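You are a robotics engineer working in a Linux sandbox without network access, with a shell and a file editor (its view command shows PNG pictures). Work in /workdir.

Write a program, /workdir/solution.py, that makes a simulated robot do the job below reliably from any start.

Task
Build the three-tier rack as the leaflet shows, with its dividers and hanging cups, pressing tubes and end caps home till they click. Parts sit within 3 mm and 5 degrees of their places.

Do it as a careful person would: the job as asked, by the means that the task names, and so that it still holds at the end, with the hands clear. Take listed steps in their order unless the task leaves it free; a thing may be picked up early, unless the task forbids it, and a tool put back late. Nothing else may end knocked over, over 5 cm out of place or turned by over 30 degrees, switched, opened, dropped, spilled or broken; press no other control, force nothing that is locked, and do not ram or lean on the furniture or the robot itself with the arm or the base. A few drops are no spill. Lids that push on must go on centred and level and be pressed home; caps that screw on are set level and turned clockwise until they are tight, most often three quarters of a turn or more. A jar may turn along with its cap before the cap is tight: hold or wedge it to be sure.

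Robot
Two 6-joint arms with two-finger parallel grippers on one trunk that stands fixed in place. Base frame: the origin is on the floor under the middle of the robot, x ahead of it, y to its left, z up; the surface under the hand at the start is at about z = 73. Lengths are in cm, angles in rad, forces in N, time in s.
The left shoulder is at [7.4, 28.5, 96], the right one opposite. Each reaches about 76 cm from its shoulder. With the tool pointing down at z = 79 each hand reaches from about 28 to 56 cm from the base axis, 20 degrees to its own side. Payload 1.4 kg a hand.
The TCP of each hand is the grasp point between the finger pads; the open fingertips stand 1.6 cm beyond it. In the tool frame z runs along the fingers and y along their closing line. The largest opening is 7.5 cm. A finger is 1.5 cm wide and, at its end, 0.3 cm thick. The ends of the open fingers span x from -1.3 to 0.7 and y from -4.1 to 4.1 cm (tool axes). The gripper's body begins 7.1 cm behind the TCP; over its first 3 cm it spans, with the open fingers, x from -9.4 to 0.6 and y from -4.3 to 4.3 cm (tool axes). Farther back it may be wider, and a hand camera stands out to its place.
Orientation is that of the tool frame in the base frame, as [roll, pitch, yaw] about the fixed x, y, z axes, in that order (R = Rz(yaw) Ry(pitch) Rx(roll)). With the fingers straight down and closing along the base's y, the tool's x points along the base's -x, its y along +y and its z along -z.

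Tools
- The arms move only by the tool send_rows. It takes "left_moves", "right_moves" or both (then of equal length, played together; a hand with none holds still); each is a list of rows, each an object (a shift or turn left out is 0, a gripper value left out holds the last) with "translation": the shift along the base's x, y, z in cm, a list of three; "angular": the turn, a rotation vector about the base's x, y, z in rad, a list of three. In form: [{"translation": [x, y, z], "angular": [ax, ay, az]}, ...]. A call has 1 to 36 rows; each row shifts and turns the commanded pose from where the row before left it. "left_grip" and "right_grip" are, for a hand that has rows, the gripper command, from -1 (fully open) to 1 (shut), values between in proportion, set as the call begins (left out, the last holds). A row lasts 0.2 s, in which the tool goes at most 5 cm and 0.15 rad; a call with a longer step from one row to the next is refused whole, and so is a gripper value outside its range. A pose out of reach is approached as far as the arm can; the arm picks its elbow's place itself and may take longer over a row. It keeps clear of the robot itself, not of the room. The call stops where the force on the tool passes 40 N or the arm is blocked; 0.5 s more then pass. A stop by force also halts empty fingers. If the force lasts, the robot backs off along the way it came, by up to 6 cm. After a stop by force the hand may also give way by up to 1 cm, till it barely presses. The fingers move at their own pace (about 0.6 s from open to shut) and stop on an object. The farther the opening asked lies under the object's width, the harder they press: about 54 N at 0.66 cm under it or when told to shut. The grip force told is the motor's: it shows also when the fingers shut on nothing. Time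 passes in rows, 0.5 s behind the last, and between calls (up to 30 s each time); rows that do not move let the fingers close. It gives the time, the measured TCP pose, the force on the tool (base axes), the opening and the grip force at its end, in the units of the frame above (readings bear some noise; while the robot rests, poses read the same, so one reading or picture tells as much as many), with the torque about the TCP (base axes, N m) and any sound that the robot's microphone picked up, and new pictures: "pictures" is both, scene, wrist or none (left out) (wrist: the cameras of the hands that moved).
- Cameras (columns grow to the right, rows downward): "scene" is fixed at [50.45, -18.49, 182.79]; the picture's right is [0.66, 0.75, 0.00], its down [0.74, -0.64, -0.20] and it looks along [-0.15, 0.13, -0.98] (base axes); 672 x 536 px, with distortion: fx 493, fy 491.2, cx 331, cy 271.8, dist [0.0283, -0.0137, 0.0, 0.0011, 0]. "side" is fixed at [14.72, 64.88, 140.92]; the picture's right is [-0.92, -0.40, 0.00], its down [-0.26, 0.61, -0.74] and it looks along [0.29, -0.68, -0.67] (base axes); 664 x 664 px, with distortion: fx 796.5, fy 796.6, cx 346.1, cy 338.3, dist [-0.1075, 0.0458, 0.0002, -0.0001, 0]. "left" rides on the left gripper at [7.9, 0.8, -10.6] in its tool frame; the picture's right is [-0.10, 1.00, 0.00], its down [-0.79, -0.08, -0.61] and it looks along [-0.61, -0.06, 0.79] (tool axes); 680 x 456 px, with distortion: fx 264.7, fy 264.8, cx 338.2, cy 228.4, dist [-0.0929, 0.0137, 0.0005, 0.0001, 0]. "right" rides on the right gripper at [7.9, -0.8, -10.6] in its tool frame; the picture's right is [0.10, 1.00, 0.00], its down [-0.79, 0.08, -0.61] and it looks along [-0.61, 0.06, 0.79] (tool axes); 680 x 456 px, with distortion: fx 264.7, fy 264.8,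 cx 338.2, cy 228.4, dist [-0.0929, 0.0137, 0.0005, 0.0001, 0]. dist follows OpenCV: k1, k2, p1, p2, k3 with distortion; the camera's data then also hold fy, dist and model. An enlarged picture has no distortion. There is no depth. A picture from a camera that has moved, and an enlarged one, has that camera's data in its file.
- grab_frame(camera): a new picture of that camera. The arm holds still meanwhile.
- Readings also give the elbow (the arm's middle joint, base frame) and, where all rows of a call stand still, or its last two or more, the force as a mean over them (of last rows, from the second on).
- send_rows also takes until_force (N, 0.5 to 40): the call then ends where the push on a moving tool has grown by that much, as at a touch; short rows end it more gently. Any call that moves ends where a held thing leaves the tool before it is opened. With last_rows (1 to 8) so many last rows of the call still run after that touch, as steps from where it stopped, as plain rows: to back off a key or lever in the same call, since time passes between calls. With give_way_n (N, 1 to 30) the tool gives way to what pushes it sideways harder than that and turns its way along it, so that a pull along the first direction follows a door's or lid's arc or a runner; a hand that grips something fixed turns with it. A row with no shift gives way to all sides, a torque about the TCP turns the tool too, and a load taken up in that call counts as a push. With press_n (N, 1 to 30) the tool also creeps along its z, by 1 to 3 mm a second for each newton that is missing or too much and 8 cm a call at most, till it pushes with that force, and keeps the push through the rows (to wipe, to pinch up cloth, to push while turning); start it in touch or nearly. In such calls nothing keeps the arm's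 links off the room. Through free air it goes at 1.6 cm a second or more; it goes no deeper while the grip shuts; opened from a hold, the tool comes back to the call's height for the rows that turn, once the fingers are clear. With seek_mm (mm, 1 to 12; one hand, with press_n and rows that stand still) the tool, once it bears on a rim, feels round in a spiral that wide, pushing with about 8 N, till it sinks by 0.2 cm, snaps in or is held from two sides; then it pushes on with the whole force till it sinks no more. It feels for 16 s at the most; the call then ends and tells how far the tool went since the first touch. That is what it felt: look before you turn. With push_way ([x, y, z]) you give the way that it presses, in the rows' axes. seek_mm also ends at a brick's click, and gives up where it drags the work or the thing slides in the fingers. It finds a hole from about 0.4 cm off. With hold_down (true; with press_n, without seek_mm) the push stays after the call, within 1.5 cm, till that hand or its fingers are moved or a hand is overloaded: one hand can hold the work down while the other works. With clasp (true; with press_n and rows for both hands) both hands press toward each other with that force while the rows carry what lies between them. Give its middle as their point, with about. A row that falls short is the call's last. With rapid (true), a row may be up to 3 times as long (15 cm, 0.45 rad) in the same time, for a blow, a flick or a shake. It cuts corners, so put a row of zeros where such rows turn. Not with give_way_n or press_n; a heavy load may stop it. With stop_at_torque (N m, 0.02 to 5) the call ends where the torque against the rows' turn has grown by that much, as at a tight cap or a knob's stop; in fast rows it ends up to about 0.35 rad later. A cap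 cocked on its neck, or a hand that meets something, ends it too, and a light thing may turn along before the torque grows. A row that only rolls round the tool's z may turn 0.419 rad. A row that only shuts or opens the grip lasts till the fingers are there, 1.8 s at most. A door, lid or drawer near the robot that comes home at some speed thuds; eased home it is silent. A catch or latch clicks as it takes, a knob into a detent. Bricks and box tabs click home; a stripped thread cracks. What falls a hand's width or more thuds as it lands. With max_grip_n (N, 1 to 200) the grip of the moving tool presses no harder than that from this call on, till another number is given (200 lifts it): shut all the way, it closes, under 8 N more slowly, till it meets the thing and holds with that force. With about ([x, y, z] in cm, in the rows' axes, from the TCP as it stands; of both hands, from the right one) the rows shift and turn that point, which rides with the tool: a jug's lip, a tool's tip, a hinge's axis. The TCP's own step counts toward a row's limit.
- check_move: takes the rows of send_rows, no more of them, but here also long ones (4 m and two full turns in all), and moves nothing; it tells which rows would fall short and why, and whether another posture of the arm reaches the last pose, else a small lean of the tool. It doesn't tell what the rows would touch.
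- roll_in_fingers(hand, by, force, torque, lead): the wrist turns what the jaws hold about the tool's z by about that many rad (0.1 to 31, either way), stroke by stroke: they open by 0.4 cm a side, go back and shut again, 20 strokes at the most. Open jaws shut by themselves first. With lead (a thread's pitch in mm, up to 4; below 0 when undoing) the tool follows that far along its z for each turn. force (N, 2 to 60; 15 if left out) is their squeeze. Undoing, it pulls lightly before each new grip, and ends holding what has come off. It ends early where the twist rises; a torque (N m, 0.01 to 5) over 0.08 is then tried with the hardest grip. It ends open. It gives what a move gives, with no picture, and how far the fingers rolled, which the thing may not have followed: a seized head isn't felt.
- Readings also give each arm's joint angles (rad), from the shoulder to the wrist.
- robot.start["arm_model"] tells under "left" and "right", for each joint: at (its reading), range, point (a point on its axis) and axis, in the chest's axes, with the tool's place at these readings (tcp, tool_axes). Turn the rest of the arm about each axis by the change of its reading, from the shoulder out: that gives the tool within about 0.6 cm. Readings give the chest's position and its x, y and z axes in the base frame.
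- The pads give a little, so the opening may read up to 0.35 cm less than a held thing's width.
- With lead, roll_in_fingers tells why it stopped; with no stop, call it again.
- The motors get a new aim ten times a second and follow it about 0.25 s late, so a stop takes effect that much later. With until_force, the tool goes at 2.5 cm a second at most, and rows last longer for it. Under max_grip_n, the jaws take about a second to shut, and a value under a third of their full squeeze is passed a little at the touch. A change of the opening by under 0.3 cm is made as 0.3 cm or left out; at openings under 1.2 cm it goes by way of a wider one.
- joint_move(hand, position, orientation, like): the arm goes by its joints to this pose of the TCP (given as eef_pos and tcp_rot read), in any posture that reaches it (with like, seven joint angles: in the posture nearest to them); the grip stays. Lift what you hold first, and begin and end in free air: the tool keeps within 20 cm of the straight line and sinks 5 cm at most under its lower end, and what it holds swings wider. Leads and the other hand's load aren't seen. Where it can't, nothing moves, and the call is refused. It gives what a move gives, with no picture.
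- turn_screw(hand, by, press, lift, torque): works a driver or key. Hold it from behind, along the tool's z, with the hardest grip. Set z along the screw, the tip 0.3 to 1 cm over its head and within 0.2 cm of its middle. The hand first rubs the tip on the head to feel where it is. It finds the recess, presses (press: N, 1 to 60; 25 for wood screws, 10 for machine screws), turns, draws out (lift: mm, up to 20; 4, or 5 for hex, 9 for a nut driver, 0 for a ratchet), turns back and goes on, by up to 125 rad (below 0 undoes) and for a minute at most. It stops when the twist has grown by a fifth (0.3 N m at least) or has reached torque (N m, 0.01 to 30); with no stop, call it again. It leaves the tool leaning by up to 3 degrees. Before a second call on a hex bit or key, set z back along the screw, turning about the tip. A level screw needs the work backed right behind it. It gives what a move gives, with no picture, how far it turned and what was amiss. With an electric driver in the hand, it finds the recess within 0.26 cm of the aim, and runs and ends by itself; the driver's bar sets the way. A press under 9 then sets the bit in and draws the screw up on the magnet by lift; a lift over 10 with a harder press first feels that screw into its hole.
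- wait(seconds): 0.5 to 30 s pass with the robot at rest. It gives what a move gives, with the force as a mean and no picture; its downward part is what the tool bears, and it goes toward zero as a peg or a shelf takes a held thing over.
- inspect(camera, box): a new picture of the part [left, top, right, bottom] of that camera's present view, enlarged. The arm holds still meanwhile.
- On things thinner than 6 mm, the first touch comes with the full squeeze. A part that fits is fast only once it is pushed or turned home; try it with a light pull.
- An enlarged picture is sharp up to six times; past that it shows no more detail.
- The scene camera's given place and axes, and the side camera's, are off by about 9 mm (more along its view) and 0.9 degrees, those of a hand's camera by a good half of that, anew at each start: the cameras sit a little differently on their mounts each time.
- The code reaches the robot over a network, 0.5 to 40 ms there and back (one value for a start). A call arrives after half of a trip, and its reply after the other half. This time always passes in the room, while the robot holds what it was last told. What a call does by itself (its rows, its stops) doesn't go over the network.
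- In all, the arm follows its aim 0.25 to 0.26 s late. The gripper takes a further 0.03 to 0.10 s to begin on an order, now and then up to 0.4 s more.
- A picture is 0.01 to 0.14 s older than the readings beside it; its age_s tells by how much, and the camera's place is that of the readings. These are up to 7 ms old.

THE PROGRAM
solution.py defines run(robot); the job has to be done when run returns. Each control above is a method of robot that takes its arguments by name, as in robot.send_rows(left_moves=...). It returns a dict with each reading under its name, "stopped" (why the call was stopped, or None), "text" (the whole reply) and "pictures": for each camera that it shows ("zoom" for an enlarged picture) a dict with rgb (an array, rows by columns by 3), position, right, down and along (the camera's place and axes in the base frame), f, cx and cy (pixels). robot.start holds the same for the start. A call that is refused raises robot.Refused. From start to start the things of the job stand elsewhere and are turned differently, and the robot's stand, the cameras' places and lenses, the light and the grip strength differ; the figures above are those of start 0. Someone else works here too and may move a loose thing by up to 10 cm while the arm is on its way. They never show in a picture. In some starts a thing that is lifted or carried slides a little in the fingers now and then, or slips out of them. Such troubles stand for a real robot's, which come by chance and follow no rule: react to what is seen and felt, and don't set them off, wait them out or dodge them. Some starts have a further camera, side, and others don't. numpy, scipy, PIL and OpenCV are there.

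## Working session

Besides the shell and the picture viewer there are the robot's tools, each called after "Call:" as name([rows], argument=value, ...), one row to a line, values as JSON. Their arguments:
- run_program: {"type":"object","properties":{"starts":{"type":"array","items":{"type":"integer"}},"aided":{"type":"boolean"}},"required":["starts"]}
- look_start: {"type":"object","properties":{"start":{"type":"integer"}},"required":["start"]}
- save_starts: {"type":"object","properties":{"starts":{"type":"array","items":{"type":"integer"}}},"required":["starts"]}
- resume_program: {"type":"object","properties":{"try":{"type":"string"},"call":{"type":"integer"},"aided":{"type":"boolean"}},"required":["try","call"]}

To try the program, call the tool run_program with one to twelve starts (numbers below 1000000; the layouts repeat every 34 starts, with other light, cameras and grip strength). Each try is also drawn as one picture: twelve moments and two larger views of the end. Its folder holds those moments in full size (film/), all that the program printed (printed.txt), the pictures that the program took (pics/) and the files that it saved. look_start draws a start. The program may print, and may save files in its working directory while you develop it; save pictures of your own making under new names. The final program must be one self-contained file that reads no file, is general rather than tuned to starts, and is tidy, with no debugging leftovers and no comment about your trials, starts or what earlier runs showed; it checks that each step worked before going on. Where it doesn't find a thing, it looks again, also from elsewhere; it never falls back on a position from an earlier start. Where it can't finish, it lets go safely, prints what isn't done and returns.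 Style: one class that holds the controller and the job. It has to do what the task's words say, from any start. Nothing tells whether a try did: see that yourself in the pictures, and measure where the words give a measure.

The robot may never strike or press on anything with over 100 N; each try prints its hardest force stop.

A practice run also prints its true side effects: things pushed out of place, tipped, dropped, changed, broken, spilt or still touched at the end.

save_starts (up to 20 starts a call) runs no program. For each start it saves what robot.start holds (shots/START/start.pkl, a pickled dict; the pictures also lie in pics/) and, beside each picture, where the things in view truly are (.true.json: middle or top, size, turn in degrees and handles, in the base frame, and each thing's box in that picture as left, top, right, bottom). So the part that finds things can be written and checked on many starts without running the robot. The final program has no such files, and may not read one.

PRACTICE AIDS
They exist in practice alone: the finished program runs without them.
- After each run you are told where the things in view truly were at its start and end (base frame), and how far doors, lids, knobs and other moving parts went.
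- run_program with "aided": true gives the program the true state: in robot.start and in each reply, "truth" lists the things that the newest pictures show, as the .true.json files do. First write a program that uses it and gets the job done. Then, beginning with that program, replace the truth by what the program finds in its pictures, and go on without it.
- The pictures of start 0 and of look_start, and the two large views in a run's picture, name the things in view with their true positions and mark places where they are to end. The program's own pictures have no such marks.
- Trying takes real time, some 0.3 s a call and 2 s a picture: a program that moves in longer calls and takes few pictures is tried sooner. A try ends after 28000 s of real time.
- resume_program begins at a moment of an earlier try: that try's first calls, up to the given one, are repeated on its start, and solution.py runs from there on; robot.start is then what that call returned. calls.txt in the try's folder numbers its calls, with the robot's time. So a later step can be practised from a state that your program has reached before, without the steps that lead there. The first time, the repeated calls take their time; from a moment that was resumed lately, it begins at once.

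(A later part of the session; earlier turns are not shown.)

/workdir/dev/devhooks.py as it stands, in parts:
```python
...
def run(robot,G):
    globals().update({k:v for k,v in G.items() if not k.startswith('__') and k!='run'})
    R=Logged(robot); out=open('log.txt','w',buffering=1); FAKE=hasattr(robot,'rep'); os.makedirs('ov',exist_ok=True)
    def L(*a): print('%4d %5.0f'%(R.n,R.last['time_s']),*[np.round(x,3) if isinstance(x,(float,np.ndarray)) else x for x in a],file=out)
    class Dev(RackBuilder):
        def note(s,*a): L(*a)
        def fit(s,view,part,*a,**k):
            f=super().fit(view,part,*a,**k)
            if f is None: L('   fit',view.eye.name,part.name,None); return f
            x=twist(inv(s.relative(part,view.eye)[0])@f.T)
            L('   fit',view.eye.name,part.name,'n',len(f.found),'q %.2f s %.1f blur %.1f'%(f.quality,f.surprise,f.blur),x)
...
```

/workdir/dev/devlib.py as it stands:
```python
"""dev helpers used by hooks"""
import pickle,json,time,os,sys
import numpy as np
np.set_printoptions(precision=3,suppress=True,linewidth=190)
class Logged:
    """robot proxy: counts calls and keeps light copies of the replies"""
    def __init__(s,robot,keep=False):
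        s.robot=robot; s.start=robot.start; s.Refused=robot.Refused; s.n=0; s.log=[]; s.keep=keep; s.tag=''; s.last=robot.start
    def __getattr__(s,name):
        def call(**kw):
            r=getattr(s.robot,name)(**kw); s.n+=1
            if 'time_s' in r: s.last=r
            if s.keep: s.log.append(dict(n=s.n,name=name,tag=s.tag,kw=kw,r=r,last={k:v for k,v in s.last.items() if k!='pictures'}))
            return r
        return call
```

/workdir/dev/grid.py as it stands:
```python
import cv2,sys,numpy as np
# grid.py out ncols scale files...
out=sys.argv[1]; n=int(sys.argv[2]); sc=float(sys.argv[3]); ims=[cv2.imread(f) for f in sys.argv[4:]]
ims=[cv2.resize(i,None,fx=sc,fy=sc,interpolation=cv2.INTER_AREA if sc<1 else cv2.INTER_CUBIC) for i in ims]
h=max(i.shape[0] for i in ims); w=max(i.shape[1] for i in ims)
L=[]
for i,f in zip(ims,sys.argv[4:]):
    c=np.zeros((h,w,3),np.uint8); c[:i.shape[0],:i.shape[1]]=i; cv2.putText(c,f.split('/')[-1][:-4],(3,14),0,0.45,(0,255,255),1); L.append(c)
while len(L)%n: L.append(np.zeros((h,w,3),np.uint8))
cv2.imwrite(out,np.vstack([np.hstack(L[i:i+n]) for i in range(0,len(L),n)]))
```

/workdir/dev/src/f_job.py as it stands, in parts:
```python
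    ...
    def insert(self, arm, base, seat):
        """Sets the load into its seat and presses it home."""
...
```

Call:
run_program(starts=[16,18,29])

```text
start 16: the program ran to its end; ended at 39 s after 12 calls; force stops 0; side effects: rack bottom is still touched; picture: runs/013_start16/film.png
truly, at the start (base frame, cm): cream rack tray middle [54.0, 10.1, 75.4], turned 176.0 degrees; green rack tray middle [37.6, 29.0, 75.4], turned -90.0 degrees; pink rack tray middle [38.1, -29.0, 75.4], turned -90.0 degrees; yellow tray divider middle [51.6, 36.0, 76.2], turned -90.0 degrees; yellow tray divider middle [51.6, 31.4, 76.2], turned -90.0 degrees; yellow tray divider middle [51.7, 26.8, 76.2], turned -90.0 degrees; yellow tray divider middle [51.7, 22.2, 76.2], turned -90.0 degrees; purple hanging cup middle [37.2, 8.5, 76.0], turned 56.0 degrees; purple hanging cup middle [38.3, -9.6, 76.0], turned 5.0 degrees; long white tube middle [62.1, 36.1, 80.2], turned -90.0 degrees; long white tube middle [62.1, 31.5, 80.2], turned -90.0 degrees; long white tube middle [62.2, 26.9, 80.2], turned -90.0 degrees; long white tube middle [62.2, 22.3, 80.2], turned -90.0 degrees; short blue tube middle [62.5, -21.9, 79.0], turned -90.0 degrees; short blue tube middle [62.6, -26.5, 79.0], turned -90.0 degrees; short blue tube middle [62.6, -31.1, 79.0], turned -90.0 degrees
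truly, at the end (base frame, cm): cream rack tray middle [54.1, 9.8, 75.6], turned 175.0 degrees; green rack tray middle [37.6, 29.0, 75.4], turned -90.0 degrees; pink rack tray middle [38.1, -29.0, 75.4], turned -90.0 degrees; yellow tray divider middle [51.6, 36.0, 76.2], turned -90.0 degrees; yellow tray divider middle [51.6, 31.4, 76.2], turned -90.0 degrees; yellow tray divider middle [51.7, 26.8, 76.2], turned -90.0 degrees; yellow tray divider middle [51.7, 22.2, 76.2], turned -90.0 degrees; purple hanging cup middle [37.2, 8.5, 76.0], turned 56.0 degrees; purple hanging cup middle [38.3, -9.6, 76.0], turned 5.0 degrees; long white tube middle [62.1, 36.1, 80.2], turned -90.0 degrees; long white tube middle [62.1, 31.5, 80.2], turned -90.0 degrees; long white tube middle [62.2, 26.9, 80.2], turned -90.0 degrees; long white tube middle [62.2, 22.3, 80.2], turned -90.0 degrees; short blue tube middle [62.5, -21.9, 79.0], turned -90.0 degrees; short blue tube middle [62.6, -26.5, 79.0], turned -90.0 degrees; short blue tube middle [62.6, -31.1, 79.0], turned -90.0 degrees
ERR 'function' object does not support item assignment

start 18: the program ran to its end; ended at 39 s after 11 calls; force stops 0; side effects: rack bottom is still touched; picture: runs/013_start18/film.png
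truly, at the start (base frame, cm): cream rack tray middle [52.7, -1.1, 75.4], turned 109.0 degrees; green rack tray middle [30.5, 25.6, 75.4], turned -105.0 degrees; pink rack tray middle [32.8, -27.3, 75.4], turned 102.0 degrees; yellow tray divider middle [47.0, 35.6, 76.2], turned -91.0 degrees; yellow tray divider middle [46.9, 31.0, 76.2], turned -91.0 degrees; yellow tray divider middle [46.8, 26.4, 76.2], turned -91.0 degrees; yellow tray divider middle [46.7, 21.8, 76.2], turned -91.0 degrees; purple hanging cup middle [27.3, 6.9, 76.0], turned -151.0 degrees; purple hanging cup middle [28.9, -10.9, 76.0], turned 78.0 degrees; long white tube middle [57.5, 35.4, 80.2], turned -91.0 degrees; long white tube middle [57.4, 30.8, 80.2], turned -91.0 degrees; long white tube middle [57.3, 26.2, 80.2], turned -91.0 degrees; long white tube middle [57.2, 21.6, 80.2], turned -91.0 degrees; short blue tube middle [56.3, -22.6, 79.0], turned -91.0 degrees; short blue tube middle [56.2, -27.2, 79.0], turned -91.0 degrees; short blue tube middle [56.1, -31.8, 79.0], turned -91.0 degrees
truly, at the end (base frame, cm): cream rack tray middle [52.6, -0.8, 75.6], turned 105.0 degrees; green rack tray middle [30.5, 25.6, 75.4], turned -105.0 degrees; pink rack tray middle [32.8, -27.3, 75.4], turned 102.0 degrees; yellow tray divider middle [47.0, 35.6, 76.2], turned -91.0 degrees; yellow tray divider middle [46.9, 31.0, 76.2], turned -91.0 degrees; yellow tray divider middle [46.8, 26.4, 76.2], turned -91.0 degrees; yellow tray divider middle [46.7, 21.8, 76.2], turned -91.0 degrees; purple hanging cup middle [27.3, 6.9, 76.0], turned -151.0 degrees; purple hanging cup middle [28.9, -10.9, 76.0], turned 78.0 degrees; long white tube middle [57.5, 35.4, 80.2], turned -91.0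 degrees; long white tube middle [57.4, 30.8, 80.2], turned -91.0 degrees; long white tube middle [57.3, 26.2, 80.2], turned -91.0 degrees; long white tube middle [57.2, 21.6, 80.2], turned -91.0 degrees; short blue tube middle [56.3, -22.6, 79.0], turned -91.0 degrees; short blue tube middle [56.2, -27.2, 79.0], turned -91.0 degrees; short blue tube middle [56.1, -31.8, 79.0], turned -91.0 degrees
ERR 'function' object does not support item assignment

start 29: the program ran to its end; ended at 45 s after 12 calls; force stops 0; side effects: rack bottom is still touched; picture: runs/013_start29/film.png
truly, at the start (base frame, cm): cream rack tray middle [42.3, -21.6, 75.4], turned 177.0 degrees; green rack tray middle [26.5, 18.0, 75.4], turned -90.0 degrees; pink rack tray middle [29.7, -47.3, 75.4], turned 90.0 degrees; yellow tray divider middle [40.5, 24.9, 76.2], turned -90.0 degrees; yellow tray divider middle [40.5, 20.3, 76.2], turned -90.0 degrees; yellow tray divider middle [40.5, 15.7, 76.2], turned -90.0 degrees; yellow tray divider middle [40.5, 11.1, 76.2], turned -90.0 degrees; purple hanging cup middle [20.4, -16.2, 76.0], turned -11.0 degrees; purple hanging cup middle [23.5, -25.6, 76.0], turned -17.0 degrees; long white tube middle [51.0, 24.9, 80.2], turned -90.0 degrees; long white tube middle [51.0, 20.3, 80.2], turned -90.0 degrees; long white tube middle [51.0, 15.7, 80.2], turned -90.0 degrees; long white tube middle [51.0, 11.1, 80.2], turned -90.0 degrees; short blue tube middle [51.0, -33.1, 79.0], turned -90.0 degrees; short blue tube middle [51.0, -37.7, 79.0], turned -90.0 degrees; short blue tube middle [51.0, -42.3, 79.0], turned -90.0 degrees
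truly, at the end (base frame, cm): cream rack tray middle [42.3, -21.6, 75.4], turned 177.0 degrees; green rack tray middle [26.5, 18.0, 75.4], turned -90.0 degrees; pink rack tray middle [29.7, -47.3, 75.4], turned 90.0 degrees; yellow tray divider middle [40.5, 24.9, 76.2], turned -90.0 degrees; yellow tray divider middle [40.5, 20.3, 76.2], turned -90.0 degrees; yellow tray divider middle [40.5, 15.7, 76.2], turned -90.0 degrees; yellow tray divider middle [40.5, 11.1, 76.2], turned -90.0 degrees; purple hanging cup middle [20.4, -16.2, 76.0], turned -11.0 degrees; purple hanging cup middle [23.5, -25.6, 76.0], turned -17.0 degrees; long white tube middle [51.0, 24.9, 80.2], turned -90.0 degrees; long white tube middle [51.0, 20.3, 80.2], turned -90.0 degrees; long white tube middle [51.0, 15.7, 80.2], turned -90.0 degrees; long white tube middle [51.0, 11.1, 80.2], turned -90.0 degrees; short blue tube middle [51.0, -33.1, 79.0], turned -90.0 degrees; short blue tube middle [51.0, -37.7, 79.0], turned -90.0 degrees; short blue tube middle [51.0, -42.3, 79.0], turned -90.0 degrees
ERR 'function' object does not support item assignment
```

```bash
cd /workdir; sed -i "s/FAKE=hasattr(robot,'rep')/FAKE=type(robot).__name__=='Fake'/" dev/devhooks.py; python dev/fake.py 18
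```

```text
ERR no grasp takes the cup to its place
cpu 10.432227849960327 sim 770.8999999999992
```

Call:
run_program(starts=[18,29])

```text
start 18: the program ran to its end; ended at 76 s after 49 calls; force stops 0; side effects: rack divider3 is still touched; picture: runs/014_start18/film.png
truly, at the start (base frame, cm): cream rack tray middle [52.7, -1.1, 75.4], turned 109.0 degrees; green rack tray middle [30.5, 25.6, 75.4], turned -105.0 degrees; pink rack tray middle [32.8, -27.3, 75.4], turned 102.0 degrees; yellow tray divider middle [47.0, 35.6, 76.2], turned -91.0 degrees; yellow tray divider middle [46.9, 31.0, 76.2], turned -91.0 degrees; yellow tray divider middle [46.8, 26.4, 76.2], turned -91.0 degrees; yellow tray divider middle [46.7, 21.8, 76.2], turned -91.0 degrees; purple hanging cup middle [27.3, 6.9, 76.0], turned -151.0 degrees; purple hanging cup middle [28.9, -10.9, 76.0], turned 78.0 degrees; long white tube middle [57.5, 35.4, 80.2], turned -91.0 degrees; long white tube middle [57.4, 30.8, 80.2], turned -91.0 degrees; long white tube middle [57.3, 26.2, 80.2], turned -91.0 degrees; long white tube middle [57.2, 21.6, 80.2], turned -91.0 degrees; short blue tube middle [56.3, -22.6, 79.0], turned -91.0 degrees; short blue tube middle [56.2, -27.2, 79.0], turned -91.0 degrees; short blue tube middle [56.1, -31.8, 79.0], turned -91.0 degrees
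truly, at the end (base frame, cm): cream rack tray middle [34.0, -1.0, 75.4], turned 90.0 degrees; green rack tray middle [30.5, 25.6, 75.4], turned -105.0 degrees; pink rack tray middle [32.8, -27.3, 75.4], turned 102.0 degrees; yellow tray divider middle [47.0, 35.7, 76.2], turned -91.0 degrees; yellow tray divider middle [46.9, 31.1, 76.2], turned -91.0 degrees; yellow tray divider middle [46.8, 26.5, 76.2], turned -91.0 degrees; yellow tray divider middle [33.9, -3.4, 79.8], turned -90.0 degrees; purple hanging cup middle [25.5, 7.1, 76.0], turned -147.0 degrees; purple hanging cup middle [26.8, -10.7, 76.0], turned 109.0 degrees; long white tube middle [57.5, 35.4, 80.2], turned -91.0 degrees; long white tube middle [57.4, 30.8, 80.2], turned -91.0 degrees; long white tube middle [57.3, 26.2, 80.2], turned -91.0 degrees; long white tube middle [57.2, 21.6, 80.2], turned -91.0 degrees; short blue tube middle [56.3, -22.6, 79.0], turned -91.0 degrees; short blue tube middle [56.2, -27.2, 79.0], turned -91.0 degrees; short blue tube middle [56.1, -31.8, 79.0], turned -91.0 degrees
ERR the divider does not go in

start 29: the program ran to its end; ended at 115 s after 75 calls; force stops 0; side effects: rack divider2 is still touched; picture: runs/014_start29/film.png
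truly, at the start (base frame, cm): cream rack tray middle [42.3, -21.6, 75.4], turned 177.0 degrees; green rack tray middle [26.5, 18.0, 75.4], turned -90.0 degrees; pink rack tray middle [29.7, -47.3, 75.4], turned 90.0 degrees; yellow tray divider middle [40.5, 24.9, 76.2], turned -90.0 degrees; yellow tray divider middle [40.5, 20.3, 76.2], turned -90.0 degrees; yellow tray divider middle [40.5, 15.7, 76.2], turned -90.0 degrees; yellow tray divider middle [40.5, 11.1, 76.2], turned -90.0 degrees; purple hanging cup middle [20.4, -16.2, 76.0], turned -11.0 degrees; purple hanging cup middle [23.5, -25.6, 76.0], turned -17.0 degrees; long white tube middle [51.0, 24.9, 80.2], turned -90.0 degrees; long white tube middle [51.0, 20.3, 80.2], turned -90.0 degrees; long white tube middle [51.0, 15.7, 80.2], turned -90.0 degrees; long white tube middle [51.0, 11.1, 80.2], turned -90.0 degrees; short blue tube middle [51.0, -33.1, 79.0], turned -90.0 degrees; short blue tube middle [51.0, -37.7, 79.0], turned -90.0 degrees; short blue tube middle [51.0, -42.3, 79.0], turned -90.0 degrees
truly, at the end (base frame, cm): cream rack tray middle [34.2, -6.5, 75.4], turned 100.0 degrees; green rack tray middle [26.5, 18.0, 75.4], turned -90.0 degrees; pink rack tray middle [29.7, -47.3, 75.4], turned 90.0 degrees; yellow tray divider middle [40.5, 25.1, 76.2], turned -90.0 degrees; yellow tray divider middle [40.5, 20.5, 76.2], turned -90.0 degrees; yellow tray divider middle [33.7, -3.5, 79.8], turned -80.0 degrees; yellow tray divider middle [34.6, -9.1, 76.0], turned -80.0 degrees; purple hanging cup middle [20.4, -16.2, 76.0], turned -11.0 degrees; purple hanging cup middle [23.5, -25.6, 76.0], turned -17.0 degrees; long white tube middle [51.0, 24.9, 80.2], turned -90.0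 degrees; long white tube middle [51.0, 20.3, 80.2], turned -90.0 degrees; long white tube middle [51.0, 15.7, 80.2], turned -90.0 degrees; long white tube middle [51.0, 11.1, 80.2], turned -90.0 degrees; short blue tube middle [51.0, -33.1, 79.0], turned -90.0 degrees; short blue tube middle [51.0, -37.7, 79.0], turned -90.0 degrees; short blue tube middle [51.0, -42.3, 79.0], turned -90.0 degrees
ERR the divider does not go in
```

```bash
cd /workdir; cut -c1-170 runs/014_start29/log.txt | head -100
```

```text
   5    11    fit scene cream tray n 813 q 0.95 s 1.2 blur 25.0 [-0.455  0.833 -1.005  0.007  0.004  0.012]
   6    11    fit scene green tray n 910 q 0.93 s 1.2 blur 8.7 [ 0.071 -0.441 -0.038 -0.003 -0.002  0.01 ]
   7    11    fit scene pink tray n 906 q 0.94 s 0.9 blur 5.5 [-0.126 -0.072 -0.023  0.001 -0.    -0.005]
  10    22    fit left cream tray n 805 q 0.81 s 2.0 blur 36.1 [0.373 1.211 1.244 0.048 0.013 0.033]
  12    26    fit left green tray n 804 q 0.89 s 2.6 blur 4.1 [-0.26  -0.453 -0.298 -0.007  0.003 -0.006]
  14    33    fit right cream tray n 780 q 0.84 s 1.1 blur 19.8 [-0.065 -0.203 -0.298  0.005 -0.006  0.006]
  16    36    fit right pink tray n 781 q 0.82 s 1.3 blur 3.3 [-0.002  0.233  0.064  0.005  0.002  0.004]
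  16    36 site [34.    -6.    73.495  0.     0.     1.745]
  16    36 PICK cream tray right [ 50.188 -21.988  76.496] z [-0. -0. -1.] strain 0.0
  17    37   grip right 2.25 -> 2.29 0.1
  19    42    fit right cream tray n 768 q 0.92 s 1.0 blur 6.5 [ 0.011  0.139  0.152  0.002 -0.006  0.   ]
  20    44   glide right miss [0.123 0.082 0.24 ] F [-0.  0.  0.] dq [ 0.  5.  2. -1.  3. -0.]
  21    44    fit right cream tray n 750 q 0.93 s 0.2 blur 3.7 [ 0.008 -0.014  0.01   0.    -0.     0.   ]
  22    45   glide right miss [-0.049 -0.04  -0.004] F [ 0. -0.  1.] dq [ 1.  2.  7. -7.  4.  0.]
  23    46   grip right 0 -> 0.26 57.8
  24    47   glide right miss [-0.003 -0.003 -0.884] F [-1.  0. -2.] dq [  1. -15.   1.  12.   4.   0.]
  25    47    fit right cream tray n 639 q 0.89 s 0.3 blur 8.9 [-0.002 -0.057  0.014 -0.004  0.003  0.001]
  27    52    fit right cream tray n 639 q 0.43 s 2.0 blur 0.7 [-0.008  0.037 -0.002 -0.     0.     0.   ]
  28    53   glide right miss [ 0.232 -0.322  0.137] F [ 0. -1.  1.] dq [  4.   5.  -1.   1. -13.   7.]
  29    54   glide right miss [ 0.228 -0.194  1.301] F [-1. -2.  9.] dq [  9.  39.   6. -33. -19.  14.]
  30    56   grip right 2.22 -> 2.26 0.1
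  31    58   glide right miss [-0.164  0.33  -0.492] F [ 1.  1. -1.] dq [  0. -12.   2.   5.  -1.   1.]
  32    58    fit right cream tray n 772 q 0.88 s 1.6 blur 11.5 [-0.46  -0.059  0.127  0.006 -0.007  0.004]
  32    58 PICK divider left [40.448 11.1   77.372] z [ 0.174 -0.    -0.985] strain 0.0
  33    59   grip left 2.4 -> 2.37 0.0
  35    61    fit left divider n 136 q 0.88 s 1.2 blur 8.5 [ 0.181  0.253  0.059  0.002 -0.    -0.011]
  36    63   glide left miss [ 0.064 -0.066  0.136] F [-0.  0.  1.] dq [-0. -0.  7. -6.  1. -3.]
  37    63    fit left divider n 136 q 0.86 s 1.8 blur 4.6 [0.226 0.012 0.041 0.001 0.001 0.005]
  38    64   glide left miss [0.036 0.093 0.194] F [-0. -0.  0.] dq [ 1.  7.  3. -5. -0.  0.]
  39    65   grip left 0 -> 0.3 57.8
  40    67   glide left miss [-0.299  0.12  -0.649] F [ 0. -0. -0.] dq [ 0. -3. -9.  6. -0. -1.]
  41    67    fit left divider n 108 q 0.73 s 0.6 blur 4.4 [ 0.026  0.082 -0.064  0.001 -0.001  0.005]
  41    67 INSERT divider left [34.678 -9.059 77.246] z [ 0.172  0.03  -0.985] strain 0.0
  44    76   grip right 7.5 -> 7.47 0.0
  47    85    fit left cream tray n 805 q 0.87 s 2.4 blur 5.6 [-0.208  0.08  -0.381  0.007  0.003 -0.003]
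  47    85    fit left divider n 107 q 0.75 s 0.7 blur 1.8 [ 0.012  0.044  0.079 -0.002  0.     0.004]
  48    85    fit right cream tray n 578 q 0.77 s 1.5 blur 5.4 [ 0.203  0.177 -0.084  0.005  0.003  0.001]
  48    85    fit right divider n 159 q 0.87 s 2.6 blur 3.9 [-0.061 -0.19  -0.538  0.015 -0.002 -0.002]
  49    87   glide left miss [-0.016  0.113 -0.01 ] F [-0.  1.  0.] dq [ 2.  4. -8.  3.  3.  0.]
  50    87    fit left cream tray n 787 q 0.89 s 0.8 blur 1.8 [-0.024  0.055 -0.014  0.001 -0.001 -0.   ]
  50    87    fit left divider n 113 q 0.85 s 0.6 blur 0.6 [-0.     0.001  0.003  0.001 -0.001  0.001]
  51    87    fit right cream tray n 429 q 0.83 s 0.5 blur 2.0 [ 0.012  0.01   0.008  0.001  0.001 -0.   ]
  51    87    fit right divider n 159 q 0.93 s 0.6 blur 1.0 [-0.021 -0.013  0.001 -0.    -0.    -0.   ]
  52    90   glide left miss [ 0.1   -0.043  0.156] F [0. 1. 0.] dq [ 5.  4. -0. -4.  6. -2.]
  53    91   push 4.0 at [-0.063  0.116 -0.538] z 77.643 F [ 0. -1.  3.] {}
  54    92   push 0.0 at [ 0.024  0.109 -0.007] z 77.717 F [-0.  2. -1.] {}
  55    93   grip left 2.3 -> 2.29 0.0
  56    95   glide left miss [-0.083  0.176 -0.468] F [ 1.  1. -1.] dq [  2.   0. -18.  14.   2.   1.]
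  57    95    fit left cream tray n 801 q 0.87 s 0.6 blur 2.8 [ 0.019  0.051 -0.016  0.002 -0.    -0.001]
  57    95    fit left divider n 108 q 0.88 s 0.8 blur 2.9 [-0.058  0.063 -0.026 -0.003 -0.003 -0.002]
  58    95    fit right cream tray n 757 q 0.85 s 1.3 blur 1.9 [ 0.069  0.057  0.03   0.001 -0.002  0.001]
  58    95    fit right divider n 132 q 0.79 s 0.8 blur 2.3 [ 0.029  0.058  0.03   0.003 -0.008  0.   ]
  58    95 seated divider [0.08  0.061 0.   ] [ 0.002 -0.014  0.   ]
  58    95 PICK divider left [40.357 15.806 77.427] z [ 0.174 -0.002 -0.985] strain 0.0
  59    96   grip left 2.4 -> 2.29 0.1
  61    99    fit left divider n 136 q 0.93 s 2.3 blur 7.3 [ 0.495  0.133  0.046  0.002 -0.004  0.003]
  62   101   glide left miss [0.022 0.016 0.252] F [-1.  0.  1.] dq [-1.  6.  2. -6. -2. -0.]
  63   101    fit left divider n 136 q 0.91 s 1.1 blur 4.5 [ 0.073  0.11   0.077 -0.001 -0.001  0.004]
  64   102   glide left miss [ 0.   -0.06 -0.  ] F [-0. -1.  0.] dq [-3.  8. -1.  0. -2.  2.]
  65   103   grip left 0 -> 0.3 58.2
  66   104   glide left miss [-0.245  0.095 -0.473] F [-1.  0. -1.] dq [-3. -5. -2. -1. -2. -2.]
  67   104    fit left divider n 109 q 0.83 s 0.6 blur 4.3 [-0.022  0.008  0.104 -0.001  0.007  0.002]
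  67   104 INSERT divider left [33.616 -3.729 77.14 ] z [ 0.167  0.036 -0.985] strain 0.0
  69   107    fit left cream tray n 806 q 0.91 s 1.7 blur 4.0 [-0.07   0.136 -0.222  0.004  0.    -0.002]
  69   107    fit left divider n 108 q 0.74 s 0.8 blur 1.9 [ 0.021  0.047  0.176 -0.01  -0.002  0.002]
  70   107    fit right cream tray n 758 q 0.85 s 0.6 blur 1.5 [ 0.032  0.012 -0.01   0.001 -0.001  0.001]
  70   107    fit right divider n 157 q 0.60 s 3.4 blur 1.7 [-0.009 -0.184 -0.365 -0.006  0.001 -0.001]
  71   109   glide left miss [ 0.101 -0.027  0.28 ] F [ 3. -4. -1.] dq [ 0. 11. -7.  6. -3. -2.]
  72   109    fit left cream tray n 785 q 0.92 s 1.1 blur 1.8 [ 0.016 -0.06  -0.038  0.001  0.001  0.002]
  72   109    fit left divider n 106 q 0.75 s 0.4 blur 0.6 [ 0.009  0.011  0.02   0.    -0.002  0.001]
  73   109    fit right cream tray n 500 q 0.88 s 0.5 blur 1.8 [ 0.018 -0.003 -0.016  0.     0.    -0.001]
  73   109    fit right divider n 153 q 0.25 s 0.2 blur 1.8 [-0.002 -0.006 -0.006  0.001  0.    -0.   ]
  74   113   glide left miss [ 0.524 -0.02   3.045] F [-3.  1. 14.] dq [ -4.  71.  19. -59. -36.  -2.]
  75   115   glide left miss [-0.191  0.212 -0.347] F [-0.  0. -1.] dq [-2.  1. -4. -4. -8.  0.]
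  75   115 Traceback (most recent call last):
  File "/workdir/dev/devhooks.py", line 63, in run
    B.build(); print('done')
    ~~~~~~~^^
  File "solution.py", line 1177, in build
    self.install(self.named("divider")[0], base, pose((x, 0, TRAY_FLOOR)))
    ~~~~~~~~~~~~^^^^^^^^^^^^^^^^^^^^^^^^^^^^^^^^^^^^^^^^^^^^^^^^^^^^^^^^^^
  File "solution.py", line 1142, in install
    self.insert(arm, base, seat)
    ~~~~~~~~~~~^^^^^^^^^^^^^^^^^
  File "/workdir/dev/devhooks.py", line 32, in insert
    T=s.where(base)@seat@inv(arm.load.local); L('INSERT',arm.load.name,arm.name,T[:3,3],'z',T[:3,2],'strain',float(strain(arm,inverse(arm,T)))); super().insert(arm,base,s
                                                                                                                                                 ~~~~~~~~~~~~~~^^^^^^^^^^^
  File "solution.py", line 1088, in insert
    raise RuntimeError(f"the {part.name} does not go in")
RuntimeError: the divider does not go in

  75   115 cpu 4.074
```

```bash
cd /workdir; R=runs/014_start29/ov; python dev/grid.py dev/g.png 3 0.7 $R/0025.jpg $R/0027.jpg $R/0050.jpg $R/0070.jpg $R/0072.jpg $R/0073.jpg
```

```text
(no output)
```

View /workdir/dev/g.png

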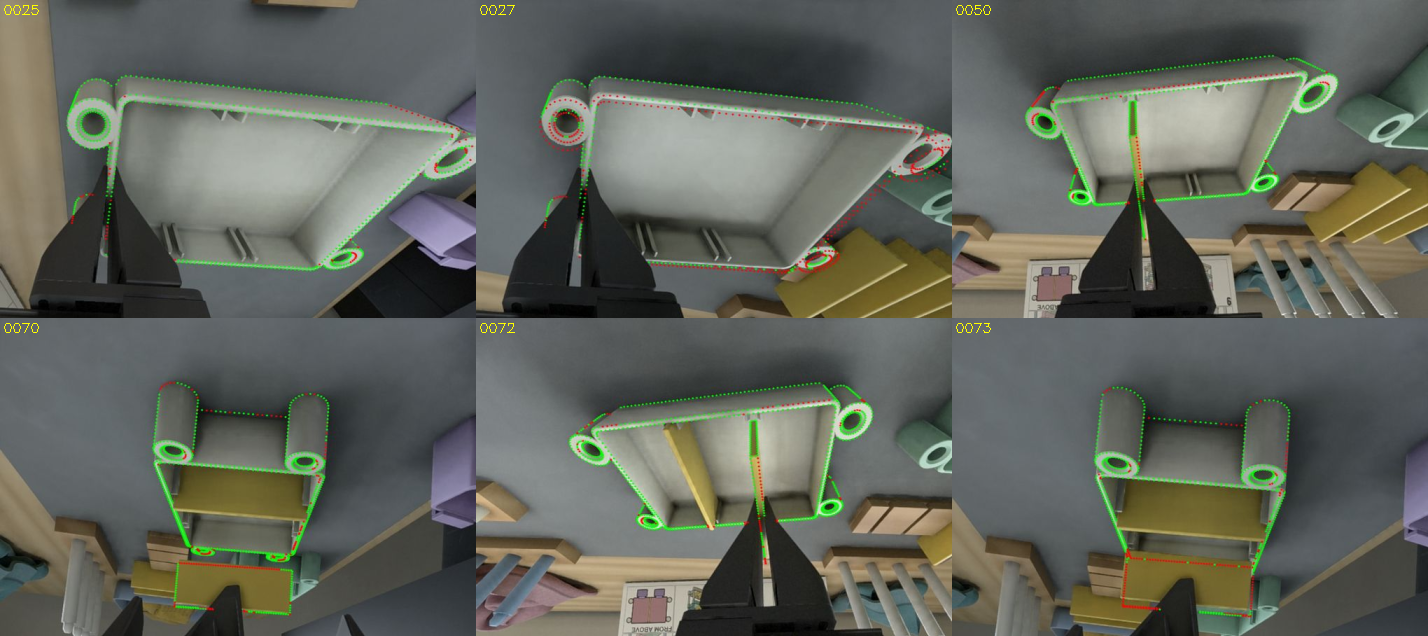

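```bash
cd /workdir; cut -c1-150 runs/014_start18/log.txt | sed -n '15,46p'; R=runs/014_start18/ov; ls $R | tr '\n' ' '; R2=runs/014_start29/ov; python dev/grid.py dev/g.png 3 0.7 $R2/0041.jpg $R2/0047.jpg $R2/0048.jpg $R2/0067.jpg $R2/0069.jpg $R2/0051.jpg
```

```text
  22    40   grip left 0 -> 0.25 49.8
  23    42   glide left miss [-0.431  0.391 -1.59 ] F [-3.  2. -3.] dq [  2. -21.  -7.  -0.  -7.  -2.]
  24    42    fit left cream tray n 538 q 0.61 s 0.6 blur 13.4 [-0.013 -0.017  0.122 -0.003  0.005 -0.003]
  26    44    fit left cream tray n 537 q 0.67 s 0.7 blur 1.1 [ 0.005  0.001 -0.008 -0.001 -0.    -0.001]
  27    46   glide left miss [ 0.153  0.475 -0.333] F [-0.  0. -1.] dq [  3.  -4.   1.  -9. -22.   5.]
  28    47   glide left miss [ 0.117 -0.114  0.29 ] F [-1.  1.  1.] dq [  3.  -1.   8. -17. -17.   9.]
  29    48   grip left 2.25 -> 2.25 0.0
  30    50   glide left miss [-0.034 -0.45  -0.093] F [ 1. -0. -1.] dq [  1. -14.   3.   6.  -0.   5.]
  31    50    fit left cream tray n 692 q 0.64 s 0.7 blur 15.6 [ 0.18  -0.214  0.043  0.    -0.001 -0.002]
  31    50 PICK divider left [46.679 21.785 77.328] z [ 0.174 -0.003 -0.985] strain 0.0
  32    51   grip left 2.4 -> 2.25 0.1
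  34    56    fit left divider n 136 q 0.88 s 1.4 blur 8.7 [ 0.319 -0.111  0.06  -0.001  0.002 -0.004]
  35    58   glide left miss [ 0.144 -0.117  0.166] F [-1. -0.  2.] dq [-1. -2. 11. -9.  2. -7.]
  36    58    fit left divider n 136 q 0.88 s 0.8 blur 4.5 [ 0.01   0.004  0.104 -0.002  0.002  0.004]
  37    59   glide left miss [ 0.069 -0.001  0.028] F [-1.  0.  0.] dq [-2.  2.  4.  2.  1. -3.]
  38    60   grip left 0 -> 0.3 50.1
  39    62   glide left miss [-0.371  0.14  -0.616] F [-0.  0.  0.] dq [ 0. -7. -8.  9.  3. -1.]
  40    62    fit left divider n 97 q 0.69 s 1.5 blur 4.0 [ 0.025  0.156 -0.158 -0.017  0.009 -0.   ]
  40    62 INSERT divider left [34.325 -3.592 77.312] z [ 0.157  0.008 -0.988] strain 0.0
  43    68    fit left cream tray n 713 q 0.81 s 1.9 blur 4.9 [-0.236 -0.092 -0.027  0.01   0.004 -0.003]
  43    68    fit left divider n 101 q 0.71 s 0.5 blur 2.0 [-0.001 -0.118  0.008 -0.014 -0.001 -0.001]
  44    68    fit right cream tray n 533 q 0.78 s 3.4 blur 5.0 [-0.532 -0.122 -0.583  0.006  0.016  0.003]
  44    68    fit right divider n 176 q 0.86 s 2.8 blur 3.5 [-0.047 -0.112 -0.063  0.049  0.004  0.002]
  45    70   glide left miss [ 0.035 -0.087  0.209] F [ 1. -1.  1.] dq [  2.  -2.  12. -11.   7.   0.]
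  46    70    fit left cream tray n 681 q 0.86 s 0.7 blur 1.7 [-0.023  0.029 -0.005  0.002  0.    -0.   ]
  46    70    fit left divider n 101 q 0.75 s 0.5 blur 0.6 [-0.    -0.003 -0.    -0.    -0.002 -0.   ]
  47    70    fit right cream tray n 624 q 0.79 s 1.0 blur 0.6 [ 0.002  0.004 -0.018  0.002  0.002  0.001]
  47    70    fit right divider n 175 q 0.87 s 1.0 blur 0.7 [ 0.002 -0.026  0.012  0.001 -0.     0.001]
  48    74   glide left miss [ 0.338 -0.129  2.66 ] F [-4.  1. 11.] dq [ -1.  53.  29. -61. -10.  -2.]
  49    76   glide left miss [-0.089  0.307 -0.838] F [ 0. -1. -1.] dq [ -1. -12.  -5.   6.  -8.   0.]
  49    76 Traceback (most recent call last):
  File "/workdir/dev/devhooks.py", line 63, in run
0005.jpg 0006.jpg 0007.jpg 0009.jpg 0011.jpg 0013.jpg 0015.jpg 0018.jpg 0020.jpg 0024.jpg 0026.jpg 0031.jpg 0034.jpg 0036.jpg 0040.jpg 0043.jpg 0044.jpg 0046.jpg 0047.jpg 
```

View /workdir/dev/g.png

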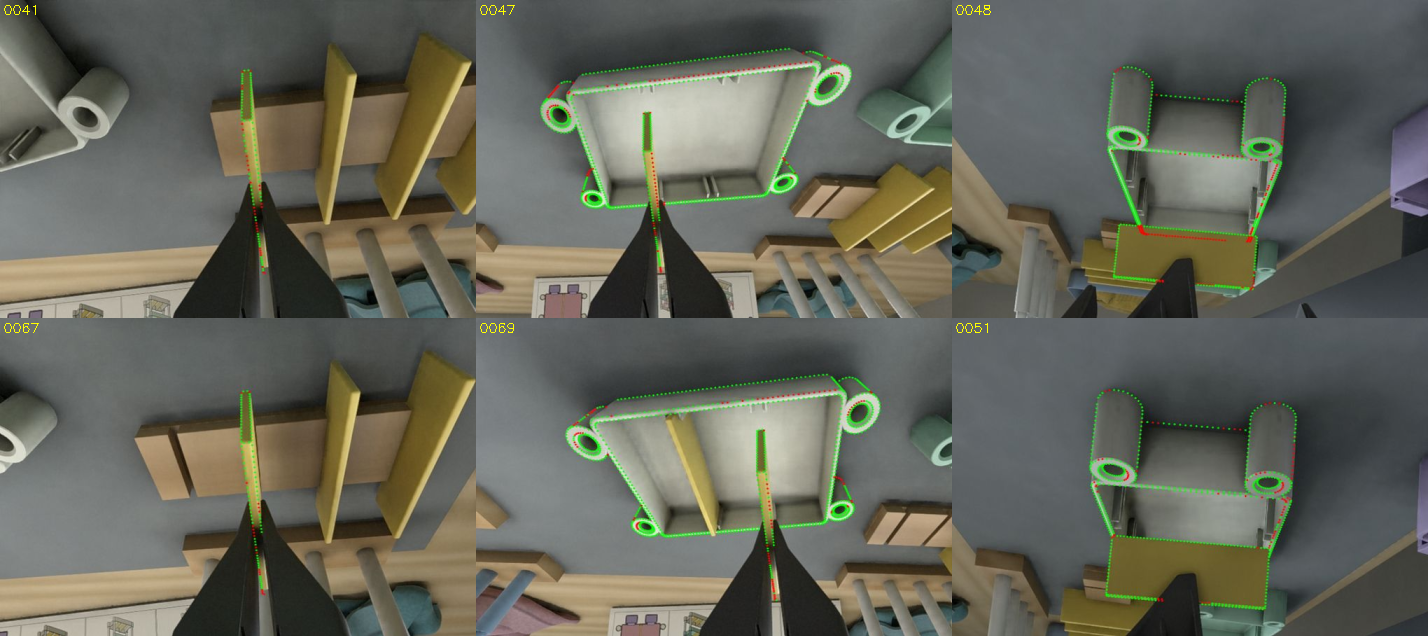

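```bash
cd /workdir; ls dev dev/src runs; wc -l dev/src/*.py dev/*.py
```

```text
dev:
__pycache__
build.sh
bundle.py
c1.py
c2.py
c3.py
c4.py
c5.py
c6.py
devhooks.py
devlib.py
exp1.py
exp2.py
exp3.py
exp4.py
f1.pkl
f1.py
f2.py
f3.pkl
f3.py
f4.py
f5.py
fake.py
g.png
g1.py
g2.png
grid.py
h1.py
h2.pkl
h2.py
h3.py
h4.py
h5.py
hooks.py
k1.py
k2.pkl
k2.py
k3.pkl
k3.py
k4.py
kin.py
m1.png
m2.png
m3.png
main.py
mont.py
p1.py
p2.py
p3.py
p4.py
p5.py
p6.py
rb.py
s1.py
s2.py
s3.py
showlog.py
sl.py
src
summ.py
summ2.py
vis.py

dev/src:
a_geom.py
b_vis.py
c_arm.py
d_parts.py
e_core.py
f_job.py

runs:
003_start7
004_start8
005_start7
006_start8
007_start13
007_start23
007_start26
008_start2
008_start36
009_start0
009_start13
009_start20
009_start3
009_start31
009_start8
010_start0
010_start3
011_start0
011_start3
012_start3
012_start34
013_start16
013_start18
013_start29
014_start18
014_start29
   251 dev/src/a_geom.py
   196 dev/src/b_vis.py
    93 dev/src/c_arm.py
    75 dev/src/d_parts.py
   349 dev/src/e_core.py
   225 dev/src/f_job.py
    41 dev/bundle.py
    16 dev/c1.py
    17 dev/c2.py
     6 dev/c3.py
     9 dev/c4.py
    18 dev/c5.py
    21 dev/c6.py
    66 dev/devhooks.py
    15 dev/devlib.py
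    35 dev/exp1.py
    60 dev/exp2.py
    52 dev/exp3.py
    47 dev/exp4.py
    35 dev/f1.py
    11 dev/f2.py
    30 dev/f3.py
    17 dev/f4.py
    19 dev/f5.py
    30 dev/fake.py
    18 dev/g1.py
    10 dev/grid.py
    10 dev/h1.py
    34 dev/h2.py
    38 dev/h3.py
    30 dev/h4.py
     9 dev/h5.py
     6 dev/hooks.py
    18 dev/k1.py
    20 dev/k2.py
    29 dev/k3.py
    11 dev/k4.py
    36 dev/kin.py
  1189 dev/main.py
    13 dev/mont.py
    29 dev/p1.py
    29 dev/p2.py
    27 dev/p3.py
    42 dev/p4.py
    22 dev/p5.py
    32 dev/p6.py
    50 dev/rb.py
    11 dev/s1.py
    16 dev/s2.py
    16 dev/s3.py
    13 dev/showlog.py
    13 dev/sl.py
    13 dev/summ.py
    13 dev/summ2.py
   152 dev/vis.py
  3683 total
```

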